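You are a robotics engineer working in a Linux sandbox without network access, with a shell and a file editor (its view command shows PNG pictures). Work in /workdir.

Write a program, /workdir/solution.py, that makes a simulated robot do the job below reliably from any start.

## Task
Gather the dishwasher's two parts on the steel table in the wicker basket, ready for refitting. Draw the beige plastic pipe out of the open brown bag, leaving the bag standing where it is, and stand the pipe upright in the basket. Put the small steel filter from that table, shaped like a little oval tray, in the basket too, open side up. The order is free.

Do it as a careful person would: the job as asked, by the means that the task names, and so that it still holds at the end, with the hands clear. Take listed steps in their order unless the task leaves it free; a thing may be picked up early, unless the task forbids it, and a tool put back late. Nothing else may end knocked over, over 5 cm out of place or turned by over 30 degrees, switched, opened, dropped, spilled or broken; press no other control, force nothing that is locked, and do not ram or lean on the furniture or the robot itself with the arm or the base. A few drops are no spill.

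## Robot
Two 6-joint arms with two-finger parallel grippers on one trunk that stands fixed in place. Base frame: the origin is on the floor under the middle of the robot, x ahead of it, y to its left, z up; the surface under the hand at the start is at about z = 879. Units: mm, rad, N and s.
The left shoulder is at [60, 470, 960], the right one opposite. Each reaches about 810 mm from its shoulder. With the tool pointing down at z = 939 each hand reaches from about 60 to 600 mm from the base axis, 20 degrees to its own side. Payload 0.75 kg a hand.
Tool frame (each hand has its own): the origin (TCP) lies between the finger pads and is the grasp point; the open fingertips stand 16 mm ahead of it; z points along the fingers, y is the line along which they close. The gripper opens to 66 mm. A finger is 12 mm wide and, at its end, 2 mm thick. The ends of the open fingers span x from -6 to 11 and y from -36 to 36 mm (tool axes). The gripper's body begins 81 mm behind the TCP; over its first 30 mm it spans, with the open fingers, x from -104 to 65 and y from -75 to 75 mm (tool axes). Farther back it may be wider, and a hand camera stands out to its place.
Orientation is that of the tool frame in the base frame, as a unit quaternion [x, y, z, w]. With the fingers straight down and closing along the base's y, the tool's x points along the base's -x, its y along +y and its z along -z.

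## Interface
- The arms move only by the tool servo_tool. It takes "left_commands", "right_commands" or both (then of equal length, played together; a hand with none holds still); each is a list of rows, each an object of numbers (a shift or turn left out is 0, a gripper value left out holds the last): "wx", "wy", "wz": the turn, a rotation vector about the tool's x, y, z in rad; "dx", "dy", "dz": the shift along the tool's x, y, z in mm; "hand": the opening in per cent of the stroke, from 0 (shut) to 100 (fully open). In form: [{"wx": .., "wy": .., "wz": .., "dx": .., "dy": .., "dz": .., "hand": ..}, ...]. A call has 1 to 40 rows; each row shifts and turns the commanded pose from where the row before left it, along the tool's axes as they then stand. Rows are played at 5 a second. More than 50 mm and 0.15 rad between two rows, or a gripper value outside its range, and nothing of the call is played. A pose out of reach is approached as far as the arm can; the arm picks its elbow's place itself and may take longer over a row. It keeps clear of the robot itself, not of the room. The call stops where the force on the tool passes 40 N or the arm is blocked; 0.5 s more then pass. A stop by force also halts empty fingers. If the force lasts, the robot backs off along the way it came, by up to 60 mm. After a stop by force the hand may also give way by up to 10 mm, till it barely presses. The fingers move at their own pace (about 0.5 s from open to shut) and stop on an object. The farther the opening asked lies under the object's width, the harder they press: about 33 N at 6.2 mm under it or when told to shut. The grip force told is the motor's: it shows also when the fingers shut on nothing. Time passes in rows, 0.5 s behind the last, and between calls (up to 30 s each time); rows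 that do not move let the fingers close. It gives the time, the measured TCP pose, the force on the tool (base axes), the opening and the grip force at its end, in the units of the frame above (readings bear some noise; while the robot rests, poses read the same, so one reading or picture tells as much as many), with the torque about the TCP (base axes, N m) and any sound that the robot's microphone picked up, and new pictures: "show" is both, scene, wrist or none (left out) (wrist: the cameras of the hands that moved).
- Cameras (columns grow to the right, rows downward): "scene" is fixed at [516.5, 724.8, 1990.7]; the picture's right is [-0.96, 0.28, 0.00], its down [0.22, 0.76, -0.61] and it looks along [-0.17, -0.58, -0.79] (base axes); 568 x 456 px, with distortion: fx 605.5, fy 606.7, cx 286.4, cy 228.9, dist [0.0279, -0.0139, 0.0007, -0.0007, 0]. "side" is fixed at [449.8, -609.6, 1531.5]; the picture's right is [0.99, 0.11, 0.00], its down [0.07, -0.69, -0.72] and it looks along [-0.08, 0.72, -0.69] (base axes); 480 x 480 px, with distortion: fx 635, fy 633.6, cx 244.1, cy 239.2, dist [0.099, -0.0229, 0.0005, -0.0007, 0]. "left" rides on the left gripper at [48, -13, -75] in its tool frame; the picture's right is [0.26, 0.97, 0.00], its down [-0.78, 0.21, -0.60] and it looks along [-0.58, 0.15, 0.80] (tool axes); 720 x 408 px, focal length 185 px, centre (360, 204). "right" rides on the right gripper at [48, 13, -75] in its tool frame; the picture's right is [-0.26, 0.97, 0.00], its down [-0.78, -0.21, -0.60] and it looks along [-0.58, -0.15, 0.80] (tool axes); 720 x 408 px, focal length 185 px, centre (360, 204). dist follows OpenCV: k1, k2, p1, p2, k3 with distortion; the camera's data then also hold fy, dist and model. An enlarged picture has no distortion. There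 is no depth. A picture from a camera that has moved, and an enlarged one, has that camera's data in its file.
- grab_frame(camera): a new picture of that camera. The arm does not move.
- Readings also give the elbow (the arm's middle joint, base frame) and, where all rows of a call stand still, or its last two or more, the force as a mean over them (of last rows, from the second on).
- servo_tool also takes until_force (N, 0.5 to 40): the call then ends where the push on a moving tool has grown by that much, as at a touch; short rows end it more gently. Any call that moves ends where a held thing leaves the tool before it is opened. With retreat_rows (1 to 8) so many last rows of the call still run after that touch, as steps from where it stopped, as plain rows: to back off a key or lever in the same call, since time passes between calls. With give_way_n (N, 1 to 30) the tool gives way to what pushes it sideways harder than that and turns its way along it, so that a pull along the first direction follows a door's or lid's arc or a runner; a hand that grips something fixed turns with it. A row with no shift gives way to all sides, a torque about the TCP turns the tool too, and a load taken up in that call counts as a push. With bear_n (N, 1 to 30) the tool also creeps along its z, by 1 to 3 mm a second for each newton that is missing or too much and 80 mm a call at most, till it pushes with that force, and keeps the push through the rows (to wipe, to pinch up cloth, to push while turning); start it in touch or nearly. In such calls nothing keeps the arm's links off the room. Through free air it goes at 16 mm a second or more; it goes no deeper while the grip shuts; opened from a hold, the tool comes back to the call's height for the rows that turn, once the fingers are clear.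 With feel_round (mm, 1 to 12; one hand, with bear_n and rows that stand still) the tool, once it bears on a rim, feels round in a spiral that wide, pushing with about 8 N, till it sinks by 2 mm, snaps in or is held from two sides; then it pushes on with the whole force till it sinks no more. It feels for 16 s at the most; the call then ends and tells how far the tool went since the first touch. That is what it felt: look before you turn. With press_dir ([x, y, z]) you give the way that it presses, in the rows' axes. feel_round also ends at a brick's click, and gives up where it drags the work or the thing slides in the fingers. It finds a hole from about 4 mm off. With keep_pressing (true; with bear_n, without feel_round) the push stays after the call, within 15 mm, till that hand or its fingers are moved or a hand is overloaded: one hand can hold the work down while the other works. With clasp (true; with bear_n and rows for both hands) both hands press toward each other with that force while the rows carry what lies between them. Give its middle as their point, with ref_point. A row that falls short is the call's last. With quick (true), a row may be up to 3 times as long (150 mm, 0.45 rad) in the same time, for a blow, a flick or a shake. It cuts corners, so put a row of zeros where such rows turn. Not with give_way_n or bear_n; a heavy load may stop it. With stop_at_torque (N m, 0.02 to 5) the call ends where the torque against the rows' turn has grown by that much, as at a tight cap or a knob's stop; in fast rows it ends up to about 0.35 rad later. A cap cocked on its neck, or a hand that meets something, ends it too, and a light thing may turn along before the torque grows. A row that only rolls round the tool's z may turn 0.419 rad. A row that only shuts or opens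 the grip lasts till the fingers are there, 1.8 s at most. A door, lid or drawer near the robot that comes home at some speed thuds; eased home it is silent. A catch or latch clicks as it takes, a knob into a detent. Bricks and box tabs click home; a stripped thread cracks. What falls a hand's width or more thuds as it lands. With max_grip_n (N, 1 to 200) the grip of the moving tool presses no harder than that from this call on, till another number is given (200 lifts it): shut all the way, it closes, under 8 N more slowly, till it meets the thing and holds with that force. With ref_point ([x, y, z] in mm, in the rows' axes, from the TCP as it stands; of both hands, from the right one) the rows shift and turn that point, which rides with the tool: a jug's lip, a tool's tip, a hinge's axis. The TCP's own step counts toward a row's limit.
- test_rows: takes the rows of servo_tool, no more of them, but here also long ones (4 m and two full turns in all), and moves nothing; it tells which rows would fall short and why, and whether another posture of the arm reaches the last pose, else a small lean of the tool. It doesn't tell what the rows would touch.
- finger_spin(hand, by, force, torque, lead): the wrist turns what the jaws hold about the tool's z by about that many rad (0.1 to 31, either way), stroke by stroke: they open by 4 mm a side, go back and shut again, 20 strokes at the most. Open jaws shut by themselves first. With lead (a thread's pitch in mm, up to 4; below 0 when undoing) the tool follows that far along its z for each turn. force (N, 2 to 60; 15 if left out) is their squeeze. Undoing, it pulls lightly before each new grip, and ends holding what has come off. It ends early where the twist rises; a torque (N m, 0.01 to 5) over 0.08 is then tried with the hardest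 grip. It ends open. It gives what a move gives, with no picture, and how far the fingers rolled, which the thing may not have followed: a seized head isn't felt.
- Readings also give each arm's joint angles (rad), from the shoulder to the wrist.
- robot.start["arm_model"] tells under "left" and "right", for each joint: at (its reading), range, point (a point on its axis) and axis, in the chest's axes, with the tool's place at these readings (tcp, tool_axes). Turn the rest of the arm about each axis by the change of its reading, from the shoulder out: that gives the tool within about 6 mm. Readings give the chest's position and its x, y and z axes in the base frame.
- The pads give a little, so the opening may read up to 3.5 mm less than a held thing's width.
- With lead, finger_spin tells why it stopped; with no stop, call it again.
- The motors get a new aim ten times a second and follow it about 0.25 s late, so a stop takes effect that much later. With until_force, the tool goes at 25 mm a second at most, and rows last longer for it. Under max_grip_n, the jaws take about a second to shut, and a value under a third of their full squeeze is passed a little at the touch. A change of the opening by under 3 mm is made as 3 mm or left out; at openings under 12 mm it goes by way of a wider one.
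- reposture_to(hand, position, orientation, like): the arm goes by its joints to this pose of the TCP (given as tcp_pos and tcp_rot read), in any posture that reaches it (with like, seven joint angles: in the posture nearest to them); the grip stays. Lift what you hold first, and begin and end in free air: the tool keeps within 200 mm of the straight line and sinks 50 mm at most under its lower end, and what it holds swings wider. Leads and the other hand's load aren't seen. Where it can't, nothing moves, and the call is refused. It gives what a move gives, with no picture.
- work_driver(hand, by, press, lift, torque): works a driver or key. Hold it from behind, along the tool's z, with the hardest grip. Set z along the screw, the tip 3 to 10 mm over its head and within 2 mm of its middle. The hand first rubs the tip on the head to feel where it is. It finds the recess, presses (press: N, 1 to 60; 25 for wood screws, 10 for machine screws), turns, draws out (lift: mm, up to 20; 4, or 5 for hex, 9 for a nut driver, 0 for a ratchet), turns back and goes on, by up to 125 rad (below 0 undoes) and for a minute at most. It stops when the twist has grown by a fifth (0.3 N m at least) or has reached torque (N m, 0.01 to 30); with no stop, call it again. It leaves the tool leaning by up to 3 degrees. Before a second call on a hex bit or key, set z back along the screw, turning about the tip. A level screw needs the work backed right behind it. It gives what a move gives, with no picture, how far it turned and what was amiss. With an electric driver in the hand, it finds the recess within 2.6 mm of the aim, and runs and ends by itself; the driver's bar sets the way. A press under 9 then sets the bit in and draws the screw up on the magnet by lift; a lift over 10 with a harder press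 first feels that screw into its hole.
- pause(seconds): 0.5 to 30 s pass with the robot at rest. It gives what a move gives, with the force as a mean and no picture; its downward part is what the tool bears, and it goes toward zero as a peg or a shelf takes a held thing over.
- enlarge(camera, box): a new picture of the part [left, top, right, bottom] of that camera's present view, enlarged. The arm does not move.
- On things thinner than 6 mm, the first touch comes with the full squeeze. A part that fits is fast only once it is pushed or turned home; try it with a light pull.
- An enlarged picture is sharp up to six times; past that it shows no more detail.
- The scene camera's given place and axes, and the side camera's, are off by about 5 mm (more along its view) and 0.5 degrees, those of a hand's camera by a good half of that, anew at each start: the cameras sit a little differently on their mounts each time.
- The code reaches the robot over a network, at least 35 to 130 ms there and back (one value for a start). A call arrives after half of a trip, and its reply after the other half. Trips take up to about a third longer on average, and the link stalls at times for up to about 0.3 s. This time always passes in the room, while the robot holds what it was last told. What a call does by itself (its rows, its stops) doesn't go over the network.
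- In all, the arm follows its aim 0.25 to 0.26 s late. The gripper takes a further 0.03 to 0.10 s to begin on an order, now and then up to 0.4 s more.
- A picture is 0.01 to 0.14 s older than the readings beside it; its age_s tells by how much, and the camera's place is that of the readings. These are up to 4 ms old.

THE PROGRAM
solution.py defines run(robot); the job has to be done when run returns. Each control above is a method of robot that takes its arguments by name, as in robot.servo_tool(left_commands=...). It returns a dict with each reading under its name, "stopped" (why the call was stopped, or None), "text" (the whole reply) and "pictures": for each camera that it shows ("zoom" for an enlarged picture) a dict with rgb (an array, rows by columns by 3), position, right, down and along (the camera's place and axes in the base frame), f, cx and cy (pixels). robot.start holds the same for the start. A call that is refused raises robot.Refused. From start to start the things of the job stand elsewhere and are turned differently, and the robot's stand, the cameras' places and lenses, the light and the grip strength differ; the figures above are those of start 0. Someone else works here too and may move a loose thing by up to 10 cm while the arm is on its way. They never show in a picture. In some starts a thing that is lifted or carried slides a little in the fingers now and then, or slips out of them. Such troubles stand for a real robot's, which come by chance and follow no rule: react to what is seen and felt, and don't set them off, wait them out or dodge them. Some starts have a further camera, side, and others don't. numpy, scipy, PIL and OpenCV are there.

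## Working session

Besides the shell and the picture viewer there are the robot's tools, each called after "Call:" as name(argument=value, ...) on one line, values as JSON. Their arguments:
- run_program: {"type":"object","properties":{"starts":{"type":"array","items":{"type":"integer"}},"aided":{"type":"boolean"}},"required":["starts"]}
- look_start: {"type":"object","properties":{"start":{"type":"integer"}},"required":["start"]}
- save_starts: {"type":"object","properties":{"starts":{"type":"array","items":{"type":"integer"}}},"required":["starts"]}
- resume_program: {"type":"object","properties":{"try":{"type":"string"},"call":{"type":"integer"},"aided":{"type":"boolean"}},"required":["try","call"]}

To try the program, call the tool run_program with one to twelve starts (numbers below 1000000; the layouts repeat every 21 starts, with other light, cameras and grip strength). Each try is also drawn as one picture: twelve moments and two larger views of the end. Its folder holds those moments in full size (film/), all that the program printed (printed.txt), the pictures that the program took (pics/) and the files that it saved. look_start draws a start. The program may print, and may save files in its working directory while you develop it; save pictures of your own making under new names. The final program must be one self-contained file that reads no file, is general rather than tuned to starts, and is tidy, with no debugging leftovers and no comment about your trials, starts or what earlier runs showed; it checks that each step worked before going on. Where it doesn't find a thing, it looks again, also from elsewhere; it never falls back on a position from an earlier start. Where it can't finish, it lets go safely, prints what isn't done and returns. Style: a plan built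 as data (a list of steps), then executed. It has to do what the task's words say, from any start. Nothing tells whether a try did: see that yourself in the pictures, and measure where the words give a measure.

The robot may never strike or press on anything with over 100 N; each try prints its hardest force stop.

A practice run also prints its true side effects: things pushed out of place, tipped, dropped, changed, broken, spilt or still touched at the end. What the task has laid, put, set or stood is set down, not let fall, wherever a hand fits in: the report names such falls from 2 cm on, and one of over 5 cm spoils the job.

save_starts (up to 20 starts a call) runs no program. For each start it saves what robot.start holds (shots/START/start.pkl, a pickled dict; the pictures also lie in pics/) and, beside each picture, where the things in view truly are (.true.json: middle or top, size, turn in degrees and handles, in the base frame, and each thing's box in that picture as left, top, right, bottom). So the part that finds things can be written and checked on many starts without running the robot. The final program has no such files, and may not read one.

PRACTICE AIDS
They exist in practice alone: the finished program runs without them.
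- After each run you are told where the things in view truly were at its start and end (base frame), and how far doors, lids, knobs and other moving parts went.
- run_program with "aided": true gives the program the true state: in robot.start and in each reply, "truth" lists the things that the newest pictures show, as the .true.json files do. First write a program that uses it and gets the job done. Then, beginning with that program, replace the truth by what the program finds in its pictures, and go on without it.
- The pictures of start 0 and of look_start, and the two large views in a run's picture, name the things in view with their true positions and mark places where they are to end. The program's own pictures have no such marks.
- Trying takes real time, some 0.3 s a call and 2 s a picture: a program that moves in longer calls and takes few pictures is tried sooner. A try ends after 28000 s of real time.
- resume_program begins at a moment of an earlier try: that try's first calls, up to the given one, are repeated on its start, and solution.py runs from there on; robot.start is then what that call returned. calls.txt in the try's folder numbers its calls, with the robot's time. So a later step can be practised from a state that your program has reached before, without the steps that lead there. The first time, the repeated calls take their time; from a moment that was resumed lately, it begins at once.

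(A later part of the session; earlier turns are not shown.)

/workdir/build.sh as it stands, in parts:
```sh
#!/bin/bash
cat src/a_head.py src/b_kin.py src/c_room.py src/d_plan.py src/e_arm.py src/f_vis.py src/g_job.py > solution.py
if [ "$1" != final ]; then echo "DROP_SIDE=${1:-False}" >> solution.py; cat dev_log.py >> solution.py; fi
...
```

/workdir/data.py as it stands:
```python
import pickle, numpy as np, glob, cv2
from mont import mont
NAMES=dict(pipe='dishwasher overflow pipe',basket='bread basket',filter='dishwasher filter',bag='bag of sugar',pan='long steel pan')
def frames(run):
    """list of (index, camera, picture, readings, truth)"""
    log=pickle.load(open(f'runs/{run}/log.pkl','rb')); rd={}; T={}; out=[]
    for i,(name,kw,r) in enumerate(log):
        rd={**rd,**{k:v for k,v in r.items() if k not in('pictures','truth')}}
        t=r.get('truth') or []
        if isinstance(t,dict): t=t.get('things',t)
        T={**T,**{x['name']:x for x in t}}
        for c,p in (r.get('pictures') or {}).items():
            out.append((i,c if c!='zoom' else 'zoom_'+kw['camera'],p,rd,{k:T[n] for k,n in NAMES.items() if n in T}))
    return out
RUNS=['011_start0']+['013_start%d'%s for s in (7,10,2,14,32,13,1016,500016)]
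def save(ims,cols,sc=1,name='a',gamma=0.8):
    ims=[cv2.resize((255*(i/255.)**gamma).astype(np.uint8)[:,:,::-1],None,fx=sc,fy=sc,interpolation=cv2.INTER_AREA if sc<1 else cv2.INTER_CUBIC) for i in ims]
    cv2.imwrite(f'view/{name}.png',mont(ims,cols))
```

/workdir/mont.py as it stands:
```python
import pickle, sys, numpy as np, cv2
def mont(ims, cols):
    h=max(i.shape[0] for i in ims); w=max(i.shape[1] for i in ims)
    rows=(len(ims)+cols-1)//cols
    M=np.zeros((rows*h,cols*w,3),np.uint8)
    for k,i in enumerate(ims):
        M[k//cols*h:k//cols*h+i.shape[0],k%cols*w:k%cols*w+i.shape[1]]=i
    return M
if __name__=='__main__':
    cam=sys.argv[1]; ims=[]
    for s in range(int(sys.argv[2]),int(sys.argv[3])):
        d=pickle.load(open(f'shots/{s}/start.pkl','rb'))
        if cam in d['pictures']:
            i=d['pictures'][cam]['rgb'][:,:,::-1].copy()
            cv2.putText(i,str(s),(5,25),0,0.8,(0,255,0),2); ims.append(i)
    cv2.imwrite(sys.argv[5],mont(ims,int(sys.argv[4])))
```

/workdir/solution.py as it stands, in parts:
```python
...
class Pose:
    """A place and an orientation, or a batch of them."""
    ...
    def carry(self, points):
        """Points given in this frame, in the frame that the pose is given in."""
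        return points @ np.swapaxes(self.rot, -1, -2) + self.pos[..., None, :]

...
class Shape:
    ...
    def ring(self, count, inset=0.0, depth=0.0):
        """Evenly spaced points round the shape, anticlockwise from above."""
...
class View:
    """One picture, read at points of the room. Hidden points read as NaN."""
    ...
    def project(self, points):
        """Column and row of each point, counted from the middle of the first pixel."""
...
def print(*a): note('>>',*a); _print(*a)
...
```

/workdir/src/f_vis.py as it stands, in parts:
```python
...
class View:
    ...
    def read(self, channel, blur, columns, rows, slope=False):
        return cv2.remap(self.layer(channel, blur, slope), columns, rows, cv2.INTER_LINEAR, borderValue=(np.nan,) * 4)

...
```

View /workdir/runs/015_start9/film.png

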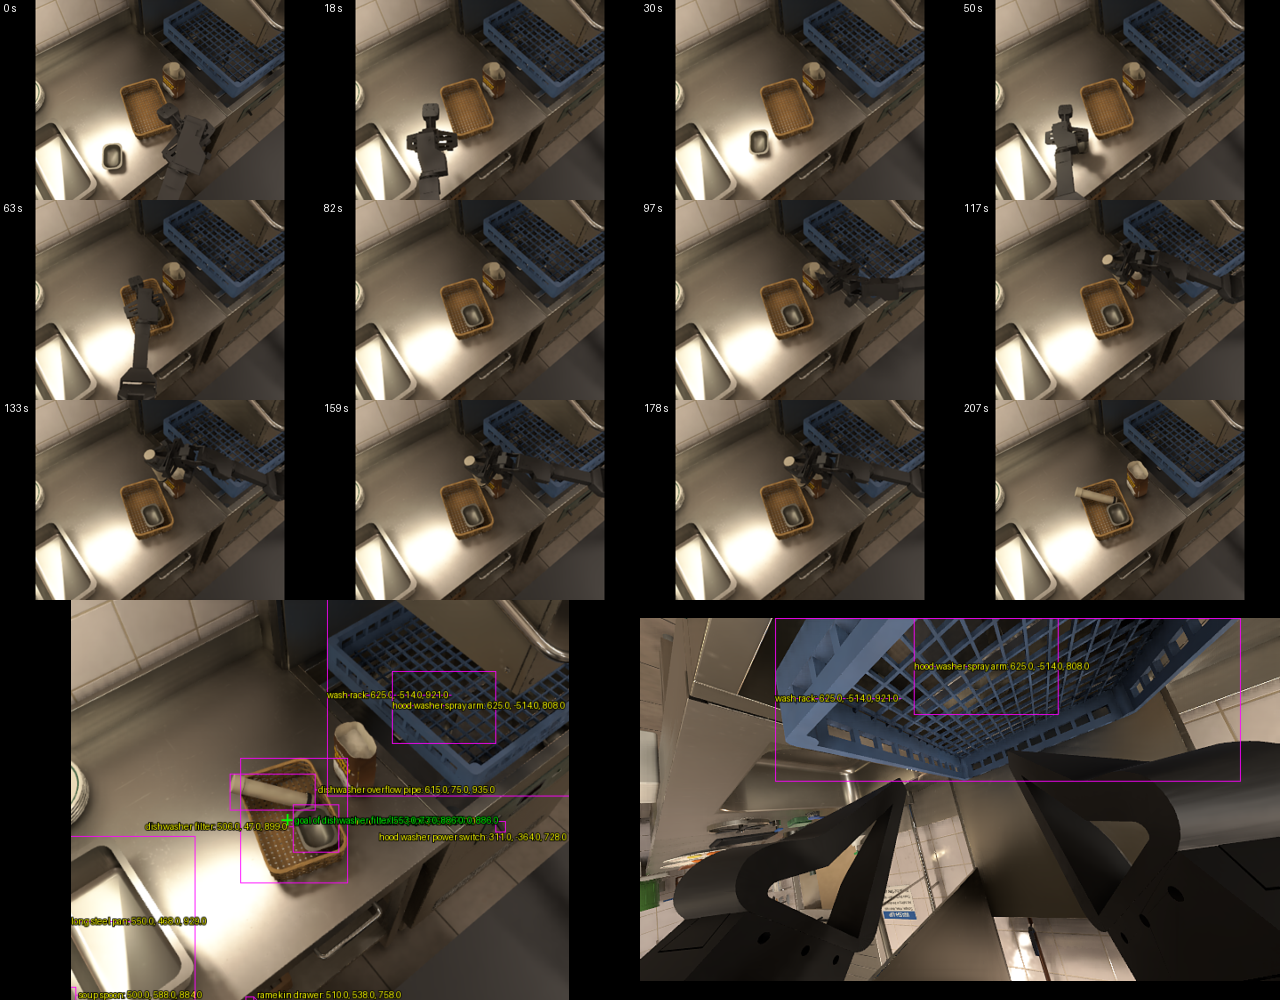

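```bash
cd /workdir && cat > calls.py <<'EOF'
import pickle,sys,numpy as np
np.set_printoptions(precision=1,suppress=True,linewidth=200)
from data import NAMES
run,hand,a,b=sys.argv[1],sys.argv[2],int(sys.argv[3]),int(sys.argv[4])
log=pickle.load(open(f'runs/{run}/log.pkl','rb'))
for i,(n,kw,r) in enumerate(log):
    if a<=i<=b:
        t=r.get('truth') or []
        if isinstance(t,dict): t=t.get('things',t)
        T={x['name']:x for x in t}
        rows=len((kw or {}).get(hand+'_commands',[]))
        print(i,n,rows,'t',r.get('time'),r.get(hand+'_tcp_pos'),'F',r.get(hand+'_wrist_force'),'w',r.get(hand+'_width'),r.get(hand+'_grasp_force'),r.get('stopped'),*[(k,T[v]['centre'],T[v]['yaw'],T[v]['tilt'],T[v]['foot_top_z']) for k,v in NAMES.items() if v in T and k in sys.argv[5:]])
EOF
python3 calls.py 015_start9 right 55 70 pipe bag
cat > marks.py <<'EOF'
import pickle,sys,numpy as np,cv2,importlib.util
from data import save
spec=importlib.util.spec_from_file_location('S','solution.py'); S=importlib.util.module_from_spec(spec); sys.modules['S']=S; spec.loader.exec_module(S)
run=sys.argv[1]; idx=[int(a) for a in sys.argv[2:] if a.isdigit()]
log=pickle.load(open(f'runs/{run}/log.pkl','rb')); marks=pickle.load(open(f'runs/{run}/marks.pkl','rb'))
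ims=[]
for i in idx:
    p=list(log[i][2]['pictures'].values())[0]; im=p['rgb'].copy(); k=2 if im.shape[1]<800 and im.shape[0]<420 else 1
    im=cv2.resize(im,None,fx=k,fy=k,interpolation=cv2.INTER_CUBIC)
    for j,name,pos,rot,cp,cr in marks:
        if i in j and 'raw' not in sys.argv:
            v=S.View(p,0.); v.camera=S.Pose(cp,cr); sh=dict(basket=S.BASKET,filter=S.FILTER,pan=S.PAN,bag=S.BAG,pipe=S.PIPE)[name]
            pts=sh.ring(48) if name!='pipe' else np.vstack([sh.ring(24),sh.ring(24,depth=165)])
            for x,y in zip(*v.project(S.Pose(pos,rot).carry(pts))):
                if abs(x)<5e3 and abs(y)<5e3: cv2.circle(im,(int(k*(x+.5)),int(k*(y+.5))),2,(0,255,0),-1)
    cv2.putText(im,str(i),(10,30),0,1,(255,255,0),2); ims.append(cv2.resize(im,(900,int(900*im.shape[0]/im.shape[1])),interpolation=cv2.INTER_AREA))
save(ims,2)
EOF
python3 marks.py 015_start9 50 56 61 67
```

```text
55 servo_tool 7 t 101.4 [555.9, -62.1, 1053.7] F [6.7, 8.0, 2.1] w 65.9 0.0 None ('pipe', [570.0, -88.0, 968.0], 180.0, 0, [882.0, 1054.0]) ('bag', [570.0, -88.0, 948.0], 180.0, 0, [879.0, 1017.0])
56 grab_frame 0 t None None F None w None None None ('pipe', [570.0, -88.0, 968.0], 180.0, 0, [882.0, 1054.0]) ('bag', [570.0, -88.0, 948.0], 180.0, 0, [879.0, 1017.0])
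57 servo_tool 4 t 104.0 [555.8, -62.2, 1053.7] F [6.1, 7.1, 2.1] w 37.8 13.4 None ('pipe', [571.0, -87.0, 969.0], 180.0, 1, [882.0, 1055.0]) ('bag', [570.0, -88.0, 948.0], -180.0, 0, [879.0, 1017.0])
58 servo_tool 20 t 108.7 [554.3, -63.2, 1210.0] F [-5.2, -7.7, -4.1] w 37.8 14.0 None ('pipe', [565.0, -78.0, 1122.0], -177.0, 1, [1036.0, 1209.0]) ('bag', [570.0, -88.0, 948.0], -180.0, 0, [879.0, 1017.0])
59 servo_tool 5 t 110.3 [558.2, -58.3, 1192.2] F [11.4, 15.2, 4.9] w 37.8 13.7 None ('pipe', [568.0, -75.0, 1105.0], -177.0, 3, [1017.0, 1192.0]) ('bag', [570.0, -88.0, 948.0], -180.0, 0, [879.0, 1017.0])
60 servo_tool 5 t 111.9 [555.8, -61.7, 1204.4] F [-8.4, -10.6, -11.4] w 37.8 13.7 None ('pipe', [566.0, -77.0, 1117.0], -177.0, 2, [1030.0, 1203.0]) ('bag', [570.0, -88.0, 948.0], -180.0, 0, [879.0, 1017.0])
61 grab_frame 0 t None None F None w None None None ('pipe', [566.0, -77.0, 1117.0], -177.0, 2, [1030.0, 1203.0]) ('bag', [570.0, -88.0, 948.0], -180.0, 0, [879.0, 1017.0])
62 servo_tool 10 t 115.3 [582.4, 18.8, 1164.3] F [-5.7, -5.3, 0.7] w 39.5 12.9 None ('pipe', [585.0, -18.0, 1091.0], -150.0, 20, [1001.0, 1182.0]) ('bag', [570.0, -90.0, 946.0], -180.0, 1, [877.0, 1016.0])
63 servo_tool 5 t 117.5 [590.9, 21.9, 1129.7] F [11.5, 14.3, 2.5] w 38.2 12.7 None ('pipe', [591.0, -14.0, 1059.0], -151.0, 20, [969.0, 1149.0]) ('bag', [570.0, -91.0, 948.0], -180.0, 0, [879.0, 1017.0])
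64 servo_tool 5 t 119.1 [585.1, 18.7, 1152.8] F [-12.8, -14.1, -6.6] w 38.2 11.5 None ('pipe', [588.0, -15.0, 1082.0], -151.0, 19, [991.0, 1172.0]) ('bag', [570.0, -91.0, 948.0], -180.0, 0, [879.0, 1017.0])
65 servo_tool 6 t 120.9 [586.9, 20.9, 1115.7] F [-9.6, -11.0, -8.6] w 38.2 12.1 None ('pipe', [590.0, -15.0, 1045.0], -152.0, 19, [955.0, 1136.0]) ('bag', [570.0, -91.0, 948.0], -180.0, 0, [879.0, 1017.0])
66 servo_tool 5 t 122.6 [587.4, 19.2, 1125.7] F [11.1, 12.6, 6.7] w 38.2 12.6 None ('pipe', [591.0, -16.0, 1055.0], -153.0, 18, [964.0, 1145.0]) ('bag', [570.0, -91.0, 948.0], -180.0, 0, [879.0, 1017.0])
67 grab_frame 0 t None None F None w None None None ('pipe', [592.0, -16.0, 1055.0], -153.0, 18, [964.0, 1145.0]) ('bag', [570.0, -91.0, 948.0], -180.0, 0, [879.0, 1017.0])
68 servo_tool 7 t 125.2 [586.1, 17.9, 1155.3] F [-4.5, -5.5, -3.4] w 38.2 12.7 None ('pipe', [589.0, -15.0, 1083.0], -151.0, 17, [993.0, 1174.0]) ('bag', [570.0, -91.0, 948.0], -180.0, 0, [879.0, 1017.0])
69 servo_tool 5 t 126.9 [583.4, 17.7, 1159.7] F [-12.1, -12.4, -5.7] w 38.2 12.5 None ('pipe', [587.0, -14.0, 1088.0], -151.0, 17, [997.0, 1178.0]) ('bag', [570.0, -91.0, 948.0], -180.0, 0, [879.0, 1017.0])
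70 servo_tool 5 t 128.6 [585.8, 19.9, 1148.3] F [-4.8, -4.5, -3.7] w 38.2 12.4 None ('pipe', [588.0, -14.0, 1077.0], -151.0, 18, [986.0, 1167.0]) ('bag', [570.0, -91.0, 948.0], -180.0, 0, [879.0, 1017.0])
```

View /workdir/view/a.png

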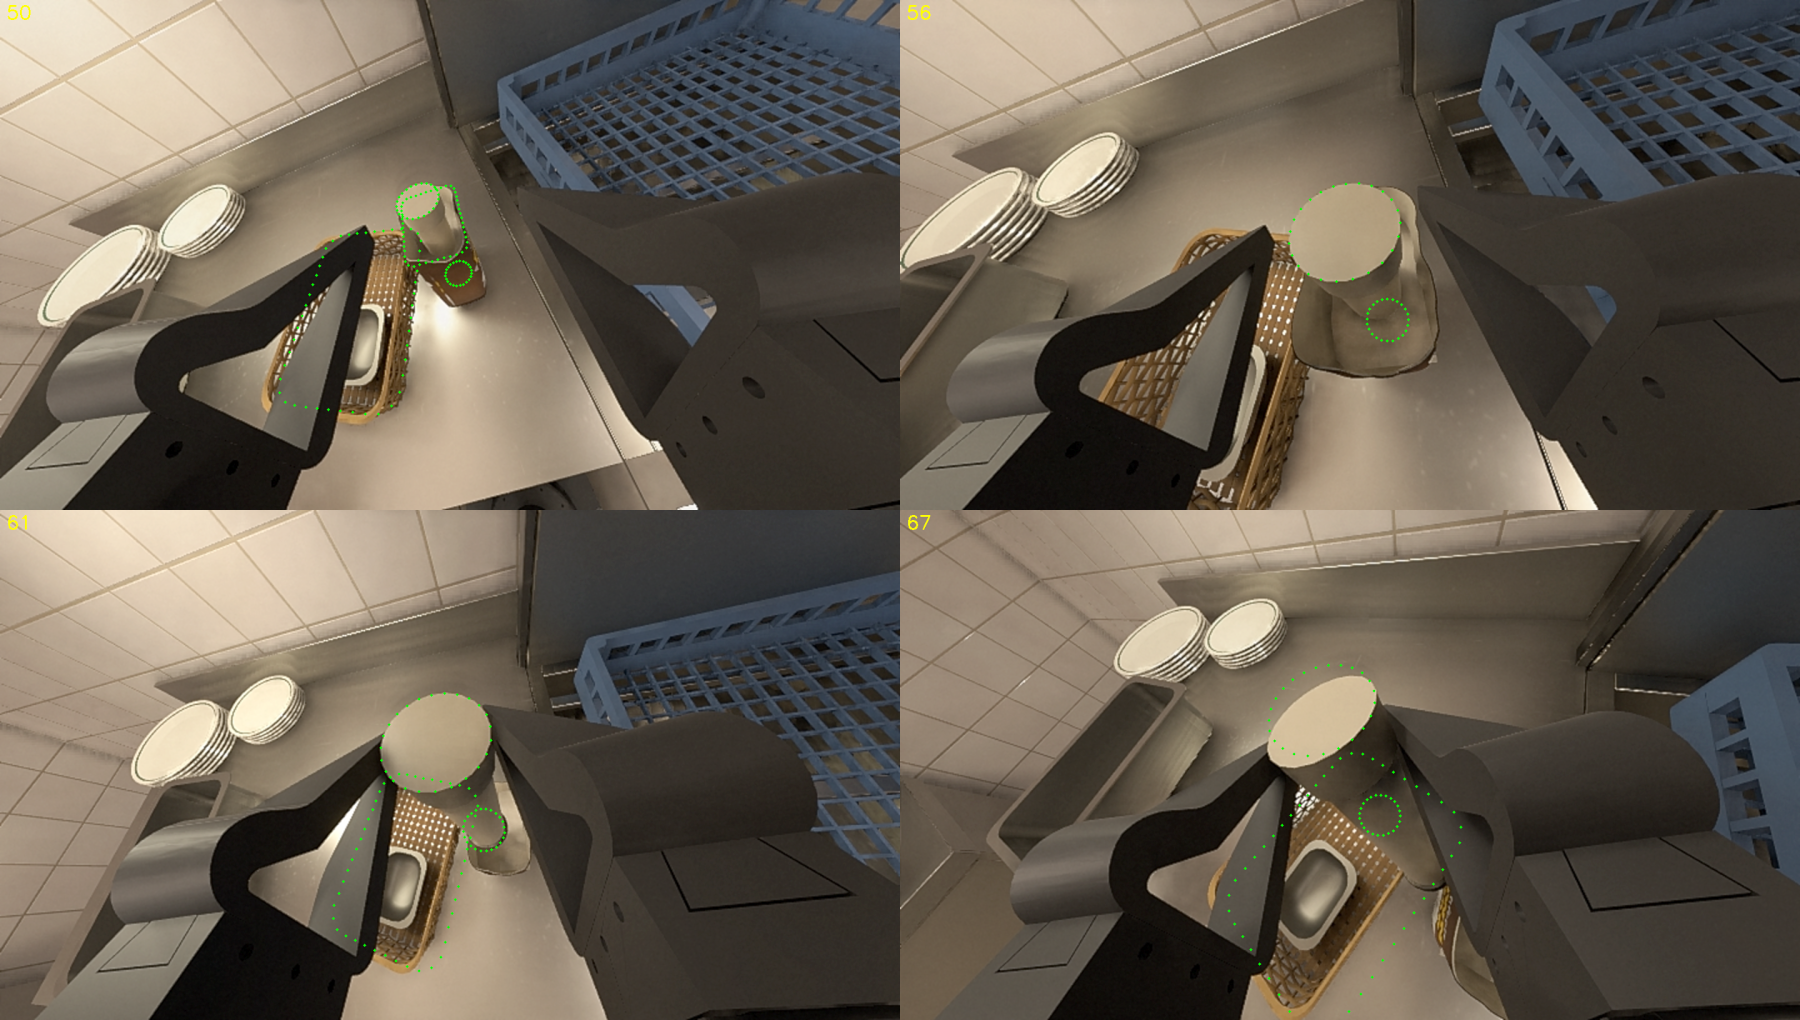

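```bash
cd /workdir && cat > rep.py <<'EOF'
"""compact per-run report from log.pkl (aided) and notes.txt"""
import pickle,sys,glob,re,numpy as np
np.set_printoptions(precision=0,suppress=True,linewidth=200)
from data import NAMES
def runs(pats): return sorted((r for p in pats for r in glob.glob(f'runs/{p}*')),key=lambda r:(r.split('_')[0],int(r.split('start')[1])))
if __name__=='__main__':
  for run in runs(sys.argv[1:]):
    log=pickle.load(open(run+'/log.pkl','rb')); T={}; rd={}; out=[]; first={}; mx={}; held=dict(left=False,right=False); tl={}
    for i,(n,kw,r) in enumerate(log):
        for hand,thing in (('left','filter'),('right','pipe')):
            rows=(kw or {}).get(hand+'_commands')
            if rows and 'hand' in rows[0]:
                if rows[0]['hand']==0: held[hand]=True; out.append('%s w%.1f'%(hand[0],r[hand+'_width']))
                elif held[hand] and thing in T:
                    held[hand]=False; t=T[thing]; out.append('rel %s h%+d tilt%d w%.1f;'%(thing,t['foot_top_z'][0]-883,t['tilt'],rd[hand+'_width']))
        rd={**rd,**r}; t=r.get('truth') or []
        if isinstance(t,dict): t=t.get('things',t)
        for x in t:
            for k,v in NAMES.items():
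                if x['name']==v:
                    T[k]=x; first.setdefault(k,x)
                    if k in('bag','basket','pan'): mx[k]=max(mx.get(k,0),np.linalg.norm(np.subtract(x['centre'],first[k]['centre'])))
                    tl[k]=max(tl.get(k,0),x['tilt'])
    N=open(run+'/notes.txt').read()
    ms={k:min([float(m) for m in re.findall(k+r' #\S+ match (\S+)',N)] or [9]) for k in('basket','filter','pipe','bag','pan')}
    print(run[5:],'t%d'%rd['time'],*out,'moved',{k:round(v) for k,v in mx.items() if v>1},'tilt',{k:v for k,v in tl.items() if v>1},'stops',N.count('STOP'),'minmatch',*['%s %.2f'%(k[:3],v) for k,v in ms.items()])
    for l in N.splitlines():
        if l.startswith('>>') and 'Done:' not in l or 'REFUSED' in l: print('      ',l[:200])
EOF
python3 rep.py 014 015
```

```text
014_start0 t126 l w2.8 rel filter h-1 tilt6 w2.5; r w36.6 rel pipe h+0 tilt1 w36.6; moved {} tilt {'pipe': 4, 'filter': 9} stops 0 minmatch bas 0.72 fil 0.74 pip 0.60 bag 0.41 pan 0.69
015_start1 t138 l w3.3 rel filter h+0 tilt4 w2.4; r w36.0 rel pipe h+0 tilt1 w36.0; moved {} tilt {'pipe': 2, 'filter': 12} stops 0 minmatch bas 0.55 fil 0.18 pip 0.52 bag 0.42 pan 0.73
       >> reach for the filter: the filter is not where it was
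015_start2 t125 l w2.7 rel filter h-1 tilt13 w2.4; r w38.9 rel pipe h+0 tilt1 w38.9; moved {} tilt {'pipe': 2, 'filter': 14} stops 0 minmatch bas 0.63 fil 0.72 pip 0.70 bag 0.60 pan 0.80
015_start3 t148 l w3.6 rel filter h-1 tilt6 w2.5; r w37.5 rel pipe h+0 tilt2 w37.5; moved {} tilt {'pipe': 2, 'filter': 16} stops 0 minmatch bas 0.70 fil 0.17 pip 0.58 bag 0.45 pan 0.78
       >> reach for the filter: the filter is not where it was
015_start4 t148 l w2.9 rel filter h+0 tilt2 w2.9; r w36.7 rel pipe h+0 tilt1 w36.7; moved {} tilt {'filter': 8} stops 5 minmatch bas 0.00 fil 0.16 pip 0.62 bag 0.44 pan 0.81
       >> reach for the filter: the filter is not where it was
015_start5 t136 l w3.2 rel filter h+0 tilt5 w2.5; r w35.8 rel pipe h+8 tilt1 w35.8; moved {} tilt {'pipe': 2, 'filter': 13} stops 0 minmatch bas 0.00 fil 0.72 pip 0.65 bag 0.51 pan 0.69
015_start6 t132 l w3.1 rel filter h-1 tilt7 w2.5; r w38.4 rel pipe h+0 tilt1 w35.6; moved {} tilt {'pipe': 2, 'filter': 18} stops 1 minmatch bas 0.71 fil 0.70 pip 0.56 bag 0.53 pan 0.75
015_start7 t131 l w2.9 rel filter h+0 tilt6 w2.3; r w36.0 rel pipe h+0 tilt1 w35.4; moved {} tilt {'filter': 19} stops 2 minmatch bas 0.20 fil 0.79 pip 0.72 bag 0.71 pan 0.78
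015_start8 t131 l w3.0 rel filter h+0 tilt6 w2.5; r w36.2 rel pipe h+0 tilt1 w36.2; moved {} tilt {'pipe': 2, 'filter': 13} stops 0 minmatch bas 0.74 fil 0.71 pip 0.56 bag 0.40 pan 0.73
015_start9 t206 l w3.1 rel filter h+0 tilt5 w2.5; r w37.8 rel pipe h+19 tilt21 w37.0; moved {'basket': 71, 'bag': 16} tilt {'pipe': 66, 'basket': 52, 'filter': 52} stops 0 minmatch bas 0.20 fil 0.05 pip 0.18 bag 0.52 pan 0.77
       >> reach for the filter: the filter is not where it was
       >> carry the pipe over the basket: the basket is not where it was
       >> carry the pipe over the basket: the basket is not where it was
       >> carry the pipe over the basket: the basket is not where it was
       >> carry the pipe over the basket: the basket is not where it was
       >> carry the pipe over the basket: the basket is not where it was
       >> stand the pipe: the pipe is not seen standing
       >> NOT DONE: the pipe stands upright in the basket
015_start10 t125 l w3.1 rel filter h-1 tilt7 w2.5; r w36.4 rel pipe h+0 tilt2 w36.4; moved {} tilt {'pipe': 2, 'filter': 14} stops 0 minmatch bas 0.67 fil 0.75 pip 0.64 bag 0.64 pan 0.73
```

Call:
run_program(starts=[11,12,13,14,15,16,17,18,19,20], aided=true)

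```text
start 11: the program ran to its end; ended at 133 s after 70 calls; force stops 0; side effects: none; picture: runs/016_start11/film.png
truly, at the start (base frame, mm): dishwasher overflow pipe middle [483.0, -150.0, 968.0], turned 180.0 degrees; bread basket middle [468.0, 2.0, 911.0], turned 12.0 degrees; dishwasher filter middle [521.0, 197.0, 895.0], turned -171.0 degrees; bag of sugar middle [483.0, -150.0, 948.0], turned 180.0 degrees; long steel pan middle [550.0, 368.0, 929.0], turned -180.0 degrees
truly, at the end (base frame, mm): dishwasher overflow pipe middle [504.0, 26.0, 969.0], turned -127.0 degrees; bread basket middle [468.0, 2.0, 911.0], turned 12.0 degrees; dishwasher filter middle [427.0, -9.0, 899.0], turned 112.0 degrees; soup spoon middle [500.0, 588.0, 884.0], turned -180.0 degrees; wash rack middle [625.0, -614.0, 921.0], turned -90.0 degrees; fork middle [500.0, 538.0, 884.0], turned 180.0 degrees; soup spoon middle [500.0, 488.0, 884.0], turned -180.0 degrees; hood washer spray arm middle [625.0, -614.0, 808.0], turned to 0.0 degrees (shut 0.0, open 360.0)
truly, parts that move: spoon drawer slides from 0 (shut) to 384 (open) mm: 0 at the start, 0 to 0 on the way, 0 at the end; hood washer spray arm turns from 0 (shut) to 360 (open) degrees: 0 at the start, 0 to 0 on the way, 0 at the end; hood washer power switch turns from 0 (shut) to 50 (open) degrees: -0 at the start, -0 to -0 on the way, -0 at the end; ramekin drawer slides from 0 (shut) to 384 (open) mm: 0 at the start, 0 to 0 on the way, 0 at the end
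Done: the filter lies in the basket, open side up
Done: the pipe stands upright in the basket

start 12: the program ran to its end; ended at 214 s after 109 calls; force stops 0; side effects: none; picture: runs/016_start12/film.png
truly, at the start (base frame, mm): dishwasher overflow pipe middle [482.0, -50.0, 968.0], turned 180.0 degrees; bread basket middle [539.0, 110.0, 911.0], turned -13.0 degrees; dishwasher filter middle [328.0, 300.0, 895.0], turned -32.0 degrees; wash rack middle [575.0, -514.0, 921.0], turned -90.0 degrees; hood washer spray arm middle [575.0, -514.0, 808.0], turned to 0.0 degrees (shut 0.0, open 360.0); bag of sugar middle [482.0, -50.0, 948.0], turned 180.0 degrees; long steel pan middle [500.0, 468.0, 929.0], turned -180.0 degrees; hood washer start button middle [271.0, -754.0, 740.0], slid to -0.0 (shut 0.0, open 5.0)
truly, at the end (base frame, mm): dishwasher overflow pipe middle [480.0, 99.0, 969.0], turned -154.0 degrees; bread basket middle [539.0, 110.0, 911.0], turned -13.0 degrees; dishwasher filter middle [574.0, 95.0, 899.0], turned -72.0 degrees; wash rack middle [575.0, -514.0, 921.0], turned -90.0 degrees; hood washer spray arm middle [575.0, -514.0, 808.0], turned to 0.0 degrees (shut 0.0, open 360.0); long steel pan middle [500.0, 468.0, 929.0], turned -180.0 degrees; ramekin drawer middle [460.0, 538.0, 758.0], slid to 0.0 (shut 0.0, open 384.0); hood washer start button middle [271.0, -754.0, 740.0], slid to -0.0 (shut 0.0, open 5.0); hood washer power switch middle [261.0, -364.0, 728.0], turned to -0.0 degrees (shut 0.0, open 50.0)
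truly, parts that move: hood washer spray arm turns from 0 (shut) to 360 (open) degrees: 0 at the start, 0 to 0 on the way, 0 at the end; hood washer start button slides from 0 (shut) to 5 (open) mm: -0 at the start, -0 to -0 on the way, -0 at the end; spoon drawer slides from 0 (shut) to 384 (open) mm: 0 at the start, 0 to 0 on the way, 0 at the end; ramekin drawer slides from 0 (shut) to 384 (open) mm: 0 at the start, 0 to 0 on the way, 0 at the end; hood washer power switch turns from 0 (shut) to 50 (open) degrees: -0 at the start, -0 to -0 on the way, -0 at the end
Done: the filter lies in the basket, open side up
draw the pipe out: the load slipped out of the right hand
draw the pipe out: the load slipped out of the right hand
Done: the pipe stands upright in the basket

start 13: the program ran to its end; ended at 137 s after 72 calls; force stops 6, the hardest at 40 N; side effects: none; picture: runs/016_start13/film.png
truly, at the start (base frame, mm): dishwasher overflow pipe middle [520.0, -144.0, 968.0], turned 180.0 degrees; bread basket middle [520.0, 16.0, 911.0], turned 180.0 degrees; dishwasher filter middle [513.0, 162.0, 895.0], turned -20.0 degrees; wash rack middle [575.0, -564.0, 921.0], turned -90.0 degrees; bag of sugar middle [520.0, -144.0, 948.0], turned 180.0 degrees; hood washer spray arm middle [575.0, -564.0, 808.0], turned to 0.0 degrees (shut 0.0, open 360.0); spoon drawer middle [460.0, 48.0, 758.0], slid to 0.0 (shut 0.0, open 384.0); long steel pan middle [500.0, 418.0, 929.0], turned 180.0 degrees
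truly, at the end (base frame, mm): dishwasher overflow pipe middle [576.0, 21.0, 969.0], turned -133.0 degrees; bread basket middle [520.0, 16.0, 911.0], turned 180.0 degrees; dishwasher filter middle [480.0, 8.0, 899.0], turned 0.0 degrees; wash rack middle [575.0, -564.0, 921.0], turned -90.0 degrees; hood washer spray arm middle [575.0, -564.0, 808.0], turned to 0.0 degrees (shut 0.0, open 360.0); long steel pan middle [500.0, 418.0, 929.0], turned 180.0 degrees; hood washer power switch middle [261.0, -414.0, 728.0], turned to -0.0 degrees (shut 0.0, open 50.0)
truly, parts that move: hood washer spray arm turns from 0 (shut) to 360 (open) degrees: 0 at the start, 0 to 0 on the way, 0 at the end; spoon drawer slides from 0 (shut) to 384 (open) mm: 0 at the start, 0 to 0 on the way, 0 at the end; ramekin drawer slides from 0 (shut) to 384 (open) mm: 0 at the start, 0 to 0 on the way, 0 at the end; hood washer power switch turns from 0 (shut) to 50 (open) degrees: -0 at the start, -0 to -0 on the way, -0 at the end
Done: the filter lies in the basket, open side up
Done: the pipe stands upright in the basket

start 14: the program ran to its end; ended at 119 s after 61 calls; force stops 0; side effects: none; picture: runs/016_start14/film.png
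truly, at the start (base frame, mm): dishwasher overflow pipe middle [565.0, -200.0, 968.0], turned 180.0 degrees; bread basket middle [565.0, -40.0, 911.0], turned -180.0 degrees; dishwasher filter middle [553.0, 151.0, 895.0], turned 141.0 degrees; wash rack middle [575.0, -664.0, 921.0], turned -90.0 degrees; long steel pan middle [500.0, 318.0, 929.0], turned -180.0 degrees; hood washer spray arm middle [575.0, -664.0, 808.0], turned to 0.0 degrees (shut 0.0, open 360.0); spoon drawer middle [460.0, -52.0, 758.0], slid to 0.0 (shut 0.0, open 384.0)
truly, at the end (base frame, mm): dishwasher overflow pipe middle [502.0, -69.0, 969.0], turned -166.0 degrees; bread basket middle [565.0, -40.0, 911.0], turned -180.0 degrees; dishwasher filter middle [586.0, -42.0, 899.0], turned 131.0 degrees; fork middle [450.0, 588.0, 884.0], turned 180.0 degrees; wash rack middle [575.0, -664.0, 921.0], turned -90.0 degrees; soup spoon middle [450.0, 538.0, 884.0], turned -180.0 degrees; fork middle [450.0, 488.0, 884.0], turned 180.0 degrees; hood washer spray arm middle [575.0, -664.0, 808.0], turned to 0.0 degrees (shut 0.0, open 360.0); soup spoon middle [450.0, 438.0, 884.0], turned -180.0 degrees; hood washer power switch middle [261.0, -514.0, 728.0], turned to -0.0 degrees (shut 0.0, open 50.0); hood washer overflow pipe middle [341.0, -414.0, 720.0], turned -180.0 degrees; bag of sugar middle [565.0, -200.0, 948.0], turned 180.0 degrees
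truly, parts that move: hood washer spray arm turns from 0 (shut) to 360 (open) degrees: 0 at the start, 0 to 0 on the way, 0 at the end; spoon drawer slides from 0 (shut) to 384 (open) mm: 0 at the start, 0 to 0 on the way, 0 at the end; hood washer power switch turns from 0 (shut) to 50 (open) degrees: -0 at the start, -0 to -0 on the way, -0 at the end; ramekin drawer slides from 0 (shut) to 384 (open) mm: 0 at the start, 0 to 0 on the way, 0 at the end
Done: the filter lies in the basket, open side up
Done: the pipe stands upright in the basket

start 15: the program ran to its end; ended at 166 s after 83 calls; force stops 0; side effects: none; picture: runs/016_start15/film.png
truly, at the start (base frame, mm): dishwasher overflow pipe middle [570.0, -120.0, 968.0], turned 180.0 degrees; bread basket middle [551.0, 61.0, 911.0], turned 6.0 degrees; dishwasher filter middle [617.0, 260.0, 895.0], turned -59.0 degrees; hood washer start button middle [321.0, -754.0, 740.0], slid to -0.0 (shut 0.0, open 5.0); long steel pan middle [550.0, 468.0, 929.0], turned 180.0 degrees
truly, at the end (base frame, mm): dishwasher overflow pipe middle [493.0, 27.0, 969.0], turned -139.0 degrees; bread basket middle [551.0, 61.0, 911.0], turned 6.0 degrees; dishwasher filter middle [575.0, 59.0, 899.0], turned -47.0 degrees; soup spoon middle [500.0, 688.0, 884.0], turned 180.0 degrees; fork middle [500.0, 738.0, 884.0], turned 180.0 degrees; fork middle [500.0, 638.0, 884.0], turned 180.0 degrees; soup spoon middle [500.0, 588.0, 884.0], turned 180.0 degrees; wash rack middle [625.0, -514.0, 921.0], turned -90.0 degrees; hood washer spray arm middle [625.0, -514.0, 808.0], turned to 0.0 degrees (shut 0.0, open 360.0); long steel pan middle [550.0, 468.0, 929.0], turned 180.0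 degrees; hood washer start button middle [321.0, -754.0, 740.0], slid to -0.0 (shut 0.0, open 5.0); hood washer power switch middle [311.0, -364.0, 728.0], turned to -0.0 degrees (shut 0.0, open 50.0); ramekin drawer middle [510.0, 538.0, 758.0], slid to 0.0 (shut 0.0, open 384.0)
truly, parts that move: hood washer start button slides from 0 (shut) to 5 (open) mm: -0 at the start, -0 to -0 on the way, -0 at the end; spoon drawer slides from 0 (shut) to 384 (open) mm: 0 at the start, 0 to 0 on the way, 0 at the end; ramekin drawer slides from 0 (shut) to 384 (open) mm: 0 at the start, 0 to 0 on the way, 0 at the end; hood washer spray arm turns from 0 (shut) to 360 (open) degrees: 0 at the start, 0 to 0 on the way, 0 at the end; hood washer power switch turns from 0 (shut) to 50 (open) degrees: -0 at the start, -0 to -0 on the way, -0 at the end
Done: the filter lies in the basket, open side up
draw the pipe out: the load slipped out of the right hand
Done: the pipe stands upright in the basket

start 16: the program ran to its end; ended at 131 s after 67 calls; force stops 2, the hardest at 40 N; side effects: none; picture: runs/016_start16/film.png
truly, at the start (base frame, mm): dishwasher overflow pipe middle [473.0, -100.0, 968.0], turned 180.0 degrees; bread basket middle [480.0, 54.0, 911.0], turned 167.0 degrees; dishwasher filter middle [500.0, 256.0, 895.0], turned 25.0 degrees; wash rack middle [575.0, -564.0, 921.0], turned -90.0 degrees; hood washer spray arm middle [575.0, -564.0, 808.0], turned to 0.0 degrees (shut 0.0, open 360.0); hood washer overflow pipe middle [341.0, -314.0, 720.0], turned -180.0 degrees; long steel pan middle [500.0, 418.0, 929.0], turned -180.0 degrees; bag of sugar middle [473.0, -100.0, 948.0], turned 180.0 degrees; spoon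 drawer middle [460.0, 48.0, 758.0], slid to 0.0 (shut 0.0, open 384.0)
truly, at the end (base frame, mm): dishwasher overflow pipe middle [416.0, 47.0, 969.0], turned -135.0 degrees; bread basket middle [480.0, 54.0, 911.0], turned 167.0 degrees; dishwasher filter middle [517.0, 43.0, 899.0], turned -72.0 degrees; wash rack middle [575.0, -564.0, 921.0], turned -90.0 degrees; fork middle [450.0, 588.0, 884.0], turned 180.0 degrees; soup spoon middle [450.0, 538.0, 884.0], turned -180.0 degrees; hood washer spray arm middle [575.0, -564.0, 808.0], turned to 0.0 degrees (shut 0.0, open 360.0); long steel pan middle [500.0, 418.0, 929.0], turned -180.0 degrees
truly, parts that move: hood washer spray arm turns from 0 (shut) to 360 (open) degrees: 0 at the start, 0 to 0 on the way, 0 at the end; spoon drawer slides from 0 (shut) to 384 (open) mm: 0 at the start, 0 to 0 on the way, 0 at the end; ramekin drawer slides from 0 (shut) to 384 (open) mm: 0 at the start, 0 to 0 on the way, 0 at the end; hood washer power switch turns from 0 (shut) to 50 (open) degrees: -0 at the start, -0 to -0 on the way, -0 at the end; hood washer start button slides from 0 (shut) to 5 (open) mm: -0 at the start, -0 to -0 on the way, -0 at the end
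Done: the filter lies in the basket, open side up
Done: the pipe stands upright in the basket

start 17: the program ran to its end; ended at 128 s after 65 calls; force stops 3, the hardest at 40 N; side effects: none; picture: runs/016_start17/film.png
truly, at the start (base frame, mm): dishwasher overflow pipe middle [507.0, -100.0, 968.0], turned 180.0 degrees; bread basket middle [579.0, 73.0, 911.0], turned -2.0 degrees; dishwasher filter middle [370.0, 220.0, 895.0], turned 123.0 degrees; bag of sugar middle [507.0, -100.0, 948.0], turned 180.0 degrees; hood washer start button middle [321.0, -804.0, 740.0], slid to -0.0 (shut 0.0, open 5.0)
truly, at the end (base frame, mm): dishwasher overflow pipe middle [512.0, 44.0, 969.0], turned -146.0 degrees; bread basket middle [579.0, 73.0, 911.0], turned -2.0 degrees; dishwasher filter middle [602.0, 66.0, 899.0], turned 127.0 degrees; fork middle [500.0, 588.0, 884.0], turned 180.0 degrees; wash rack middle [625.0, -564.0, 921.0], turned -90.0 degrees; soup spoon middle [500.0, 538.0, 884.0], turned -180.0 degrees; hood washer spray arm middle [625.0, -564.0, 808.0], turned to 0.0 degrees (shut 0.0, open 360.0); long steel pan middle [550.0, 418.0, 929.0], turned -180.0 degrees
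truly, parts that move: hood washer start button slides from 0 (shut) to 5 (open) mm: -0 at the start, -0 to -0 on the way, -0 at the end; hood washer power switch turns from 0 (shut) to 50 (open) degrees: -0 at the start, -0 to -0 on the way, -0 at the end; hood washer spray arm turns from 0 (shut) to 360 (open) degrees: 0 at the start, 0 to 0 on the way, 0 at the end; spoon drawer slides from 0 (shut) to 384 (open) mm: 0 at the start, 0 to 0 on the way, 0 at the end
Done: the filter lies in the basket, open side up
Done: the pipe stands upright in the basket

start 18: the program ran to its end; ended at 155 s after 78 calls; force stops 0; side effects: none; picture: runs/016_start18/film.png
truly, at the start (base frame, mm): dishwasher overflow pipe middle [441.0, -100.0, 968.0], turned 180.0 degrees; bread basket middle [476.0, 64.0, 911.0], turned -176.0 degrees; dishwasher filter middle [485.0, 232.0, 895.0], turned 46.0 degrees; bag of sugar middle [441.0, -100.0, 948.0], turned 180.0 degrees; long steel pan middle [500.0, 418.0, 929.0], turned 180.0 degrees; spoon drawer middle [460.0, 48.0, 758.0], slid to 0.0 (shut 0.0, open 384.0)
truly, at the end (base frame, mm): dishwasher overflow pipe middle [417.0, 37.0, 969.0], turned -157.0 degrees; bread basket middle [476.0, 63.0, 911.0], turned -176.0 degrees; dishwasher filter middle [507.0, 66.0, 899.0], turned -53.0 degrees; fork middle [450.0, 588.0, 884.0], turned 180.0 degrees; wash rack middle [575.0, -564.0, 921.0], turned -90.0 degrees; soup spoon middle [450.0, 538.0, 884.0], turned 180.0 degrees; hood washer spray arm middle [575.0, -564.0, 808.0], turned to 0.0 degrees (shut 0.0, open 360.0); long steel pan middle [500.0, 418.0, 929.0], turned 180.0 degrees
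truly, parts that move: spoon drawer slides from 0 (shut) to 384 (open) mm: 0 at the start, 0 to 0 on the way, 0 at the end; ramekin drawer slides from 0 (shut) to 384 (open) mm: 0 at the start, 0 to 0 on the way, 0 at the end; hood washer power switch turns from 0 (shut) to 50 (open) degrees: -0 at the start, -0 to -0 on the way, -0 at the end; hood washer spray arm turns from 0 (shut) to 360 (open) degrees: 0 at the start, 0 to 0 on the way, 0 at the end; hood washer start button slides from 0 (shut) to 5 (open) mm: -0 at the start, -0 to -0 on the way, -0 at the end
reach for the filter: the filter is not where it was
Done: the filter lies in the basket, open side up
Done: the pipe stands upright in the basket

start 19: the program ran to its end; ended at 162 s after 84 calls; force stops 0; side effects: none; picture: runs/016_start19/film.png
truly, at the start (base frame, mm): dishwasher overflow pipe middle [520.0, -116.0, 968.0], turned 180.0 degrees; bread basket middle [509.0, 46.0, 911.0], turned -166.0 degrees; dishwasher filter middle [408.0, 258.0, 895.0], turned -76.0 degrees; wash rack middle [575.0, -514.0, 921.0], turned -90.0 degrees; bag of sugar middle [520.0, -116.0, 948.0], turned 180.0 degrees; hood washer spray arm middle [575.0, -514.0, 808.0], turned to 0.0 degrees (shut 0.0, open 360.0); hood washer start button middle [271.0, -754.0, 740.0], slid to -0.0 (shut 0.0, open 5.0); spoon drawer middle [460.0, 98.0, 758.0], slid to 0.0 (shut 0.0, open 384.0)
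truly, at the end (base frame, mm): dishwasher overflow pipe middle [462.0, 14.0, 969.0], turned -139.0 degrees; bread basket middle [509.0, 46.0, 911.0], turned -166.0 degrees; dishwasher filter middle [557.0, 56.0, 899.0], turned -39.0 degrees; soup spoon middle [450.0, 688.0, 884.0], turned -180.0 degrees; fork middle [450.0, 638.0, 884.0], turned 180.0 degrees; soup spoon middle [450.0, 588.0, 884.0], turned -180.0 degrees; wash rack middle [575.0, -514.0, 921.0], turned -90.0 degrees; hood washer spray arm middle [575.0, -514.0, 808.0], turned to 0.0 degrees (shut 0.0, open 360.0); long steel pan middle [500.0, 468.0, 929.0], turned -180.0 degrees; ramekin drawer middle [460.0, 538.0, 758.0], slid to 0.0 (shut 0.0, open 384.0); hood washer start button middle [271.0, -754.0, 740.0], slid to -0.0 (shut 0.0, open 5.0)
truly, parts that move: hood washer spray arm turns from 0 (shut) to 360 (open) degrees: 0 at the start, 0 to 0 on the way, 0 at the end; hood washer start button slides from 0 (shut) to 5 (open) mm: -0 at the start, -0 to -0 on the way, -0 at the end; spoon drawer slides from 0 (shut) to 384 (open) mm: 0 at the start, 0 to 0 on the way, 0 at the end; ramekin drawer slides from 0 (shut) to 384 (open) mm: 0 at the start, 0 to 0 on the way, 0 at the end; hood washer power switch turns from 0 (shut) to 50 (open) degrees: -0 at the start, -0 to -0 on the way, -0 at the end
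Done: the filter lies in the basket, open side up
draw the pipe out: the load slipped out of the right hand
Done: the pipe stands upright in the basket

start 20: the program ran to its end; ended at 130 s after 70 calls; force stops 3, the hardest at 40 N; side effects: none; picture: runs/016_start20/film.png
truly, at the start (base frame, mm): dishwasher overflow pipe middle [508.0, -100.0, 968.0], turned 180.0 degrees; bread basket middle [532.0, 40.0, 911.0], turned 4.0 degrees; dishwasher filter middle [410.0, 250.0, 895.0], turned -89.0 degrees; bag of sugar middle [508.0, -100.0, 948.0], turned 180.0 degrees; long steel pan middle [550.0, 418.0, 929.0], turned 180.0 degrees; hood washer start button middle [321.0, -804.0, 740.0], slid to -0.0 (shut 0.0, open 5.0)
truly, at the end (base frame, mm): dishwasher overflow pipe middle [469.0, 58.0, 969.0], turned -140.0 degrees; bread basket middle [532.0, 40.0, 911.0], turned 4.0 degrees; dishwasher filter middle [569.0, 40.0, 899.0], turned -140.0 degrees; wash rack middle [625.0, -564.0, 921.0], turned -90.0 degrees; soup spoon middle [500.0, 538.0, 884.0], turned 180.0 degrees; hood washer spray arm middle [625.0, -564.0, 808.0], turned to 0.0 degrees (shut 0.0, open 360.0); hood washer power switch middle [311.0, -414.0, 728.0], turned to -0.0 degrees (shut 0.0, open 50.0); long steel pan middle [550.0, 418.0, 929.0], turned 180.0 degrees
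truly, parts that move: hood washer start button slides from 0 (shut) to 5 (open) mm: -0 at the start, -0 to -0 on the way, -0 at the end; spoon drawer slides from 0 (shut) to 384 (open) mm: 0 at the start, 0 to 0 on the way, 0 at the end; hood washer power switch turns from 0 (shut) to 50 (open) degrees: -0 at the start, -0 to -0 on the way, -0 at the end; hood washer spray arm turns from 0 (shut) to 360 (open) degrees: 0 at the start, 0 to 0 on the way, 0 at the end; ramekin drawer slides from 0 (shut) to 384 (open) mm: 0 at the start, 0 to 0 on the way, 0 at the end
Done: the filter lies in the basket, open side up
Done: the pipe stands upright in the basket
```

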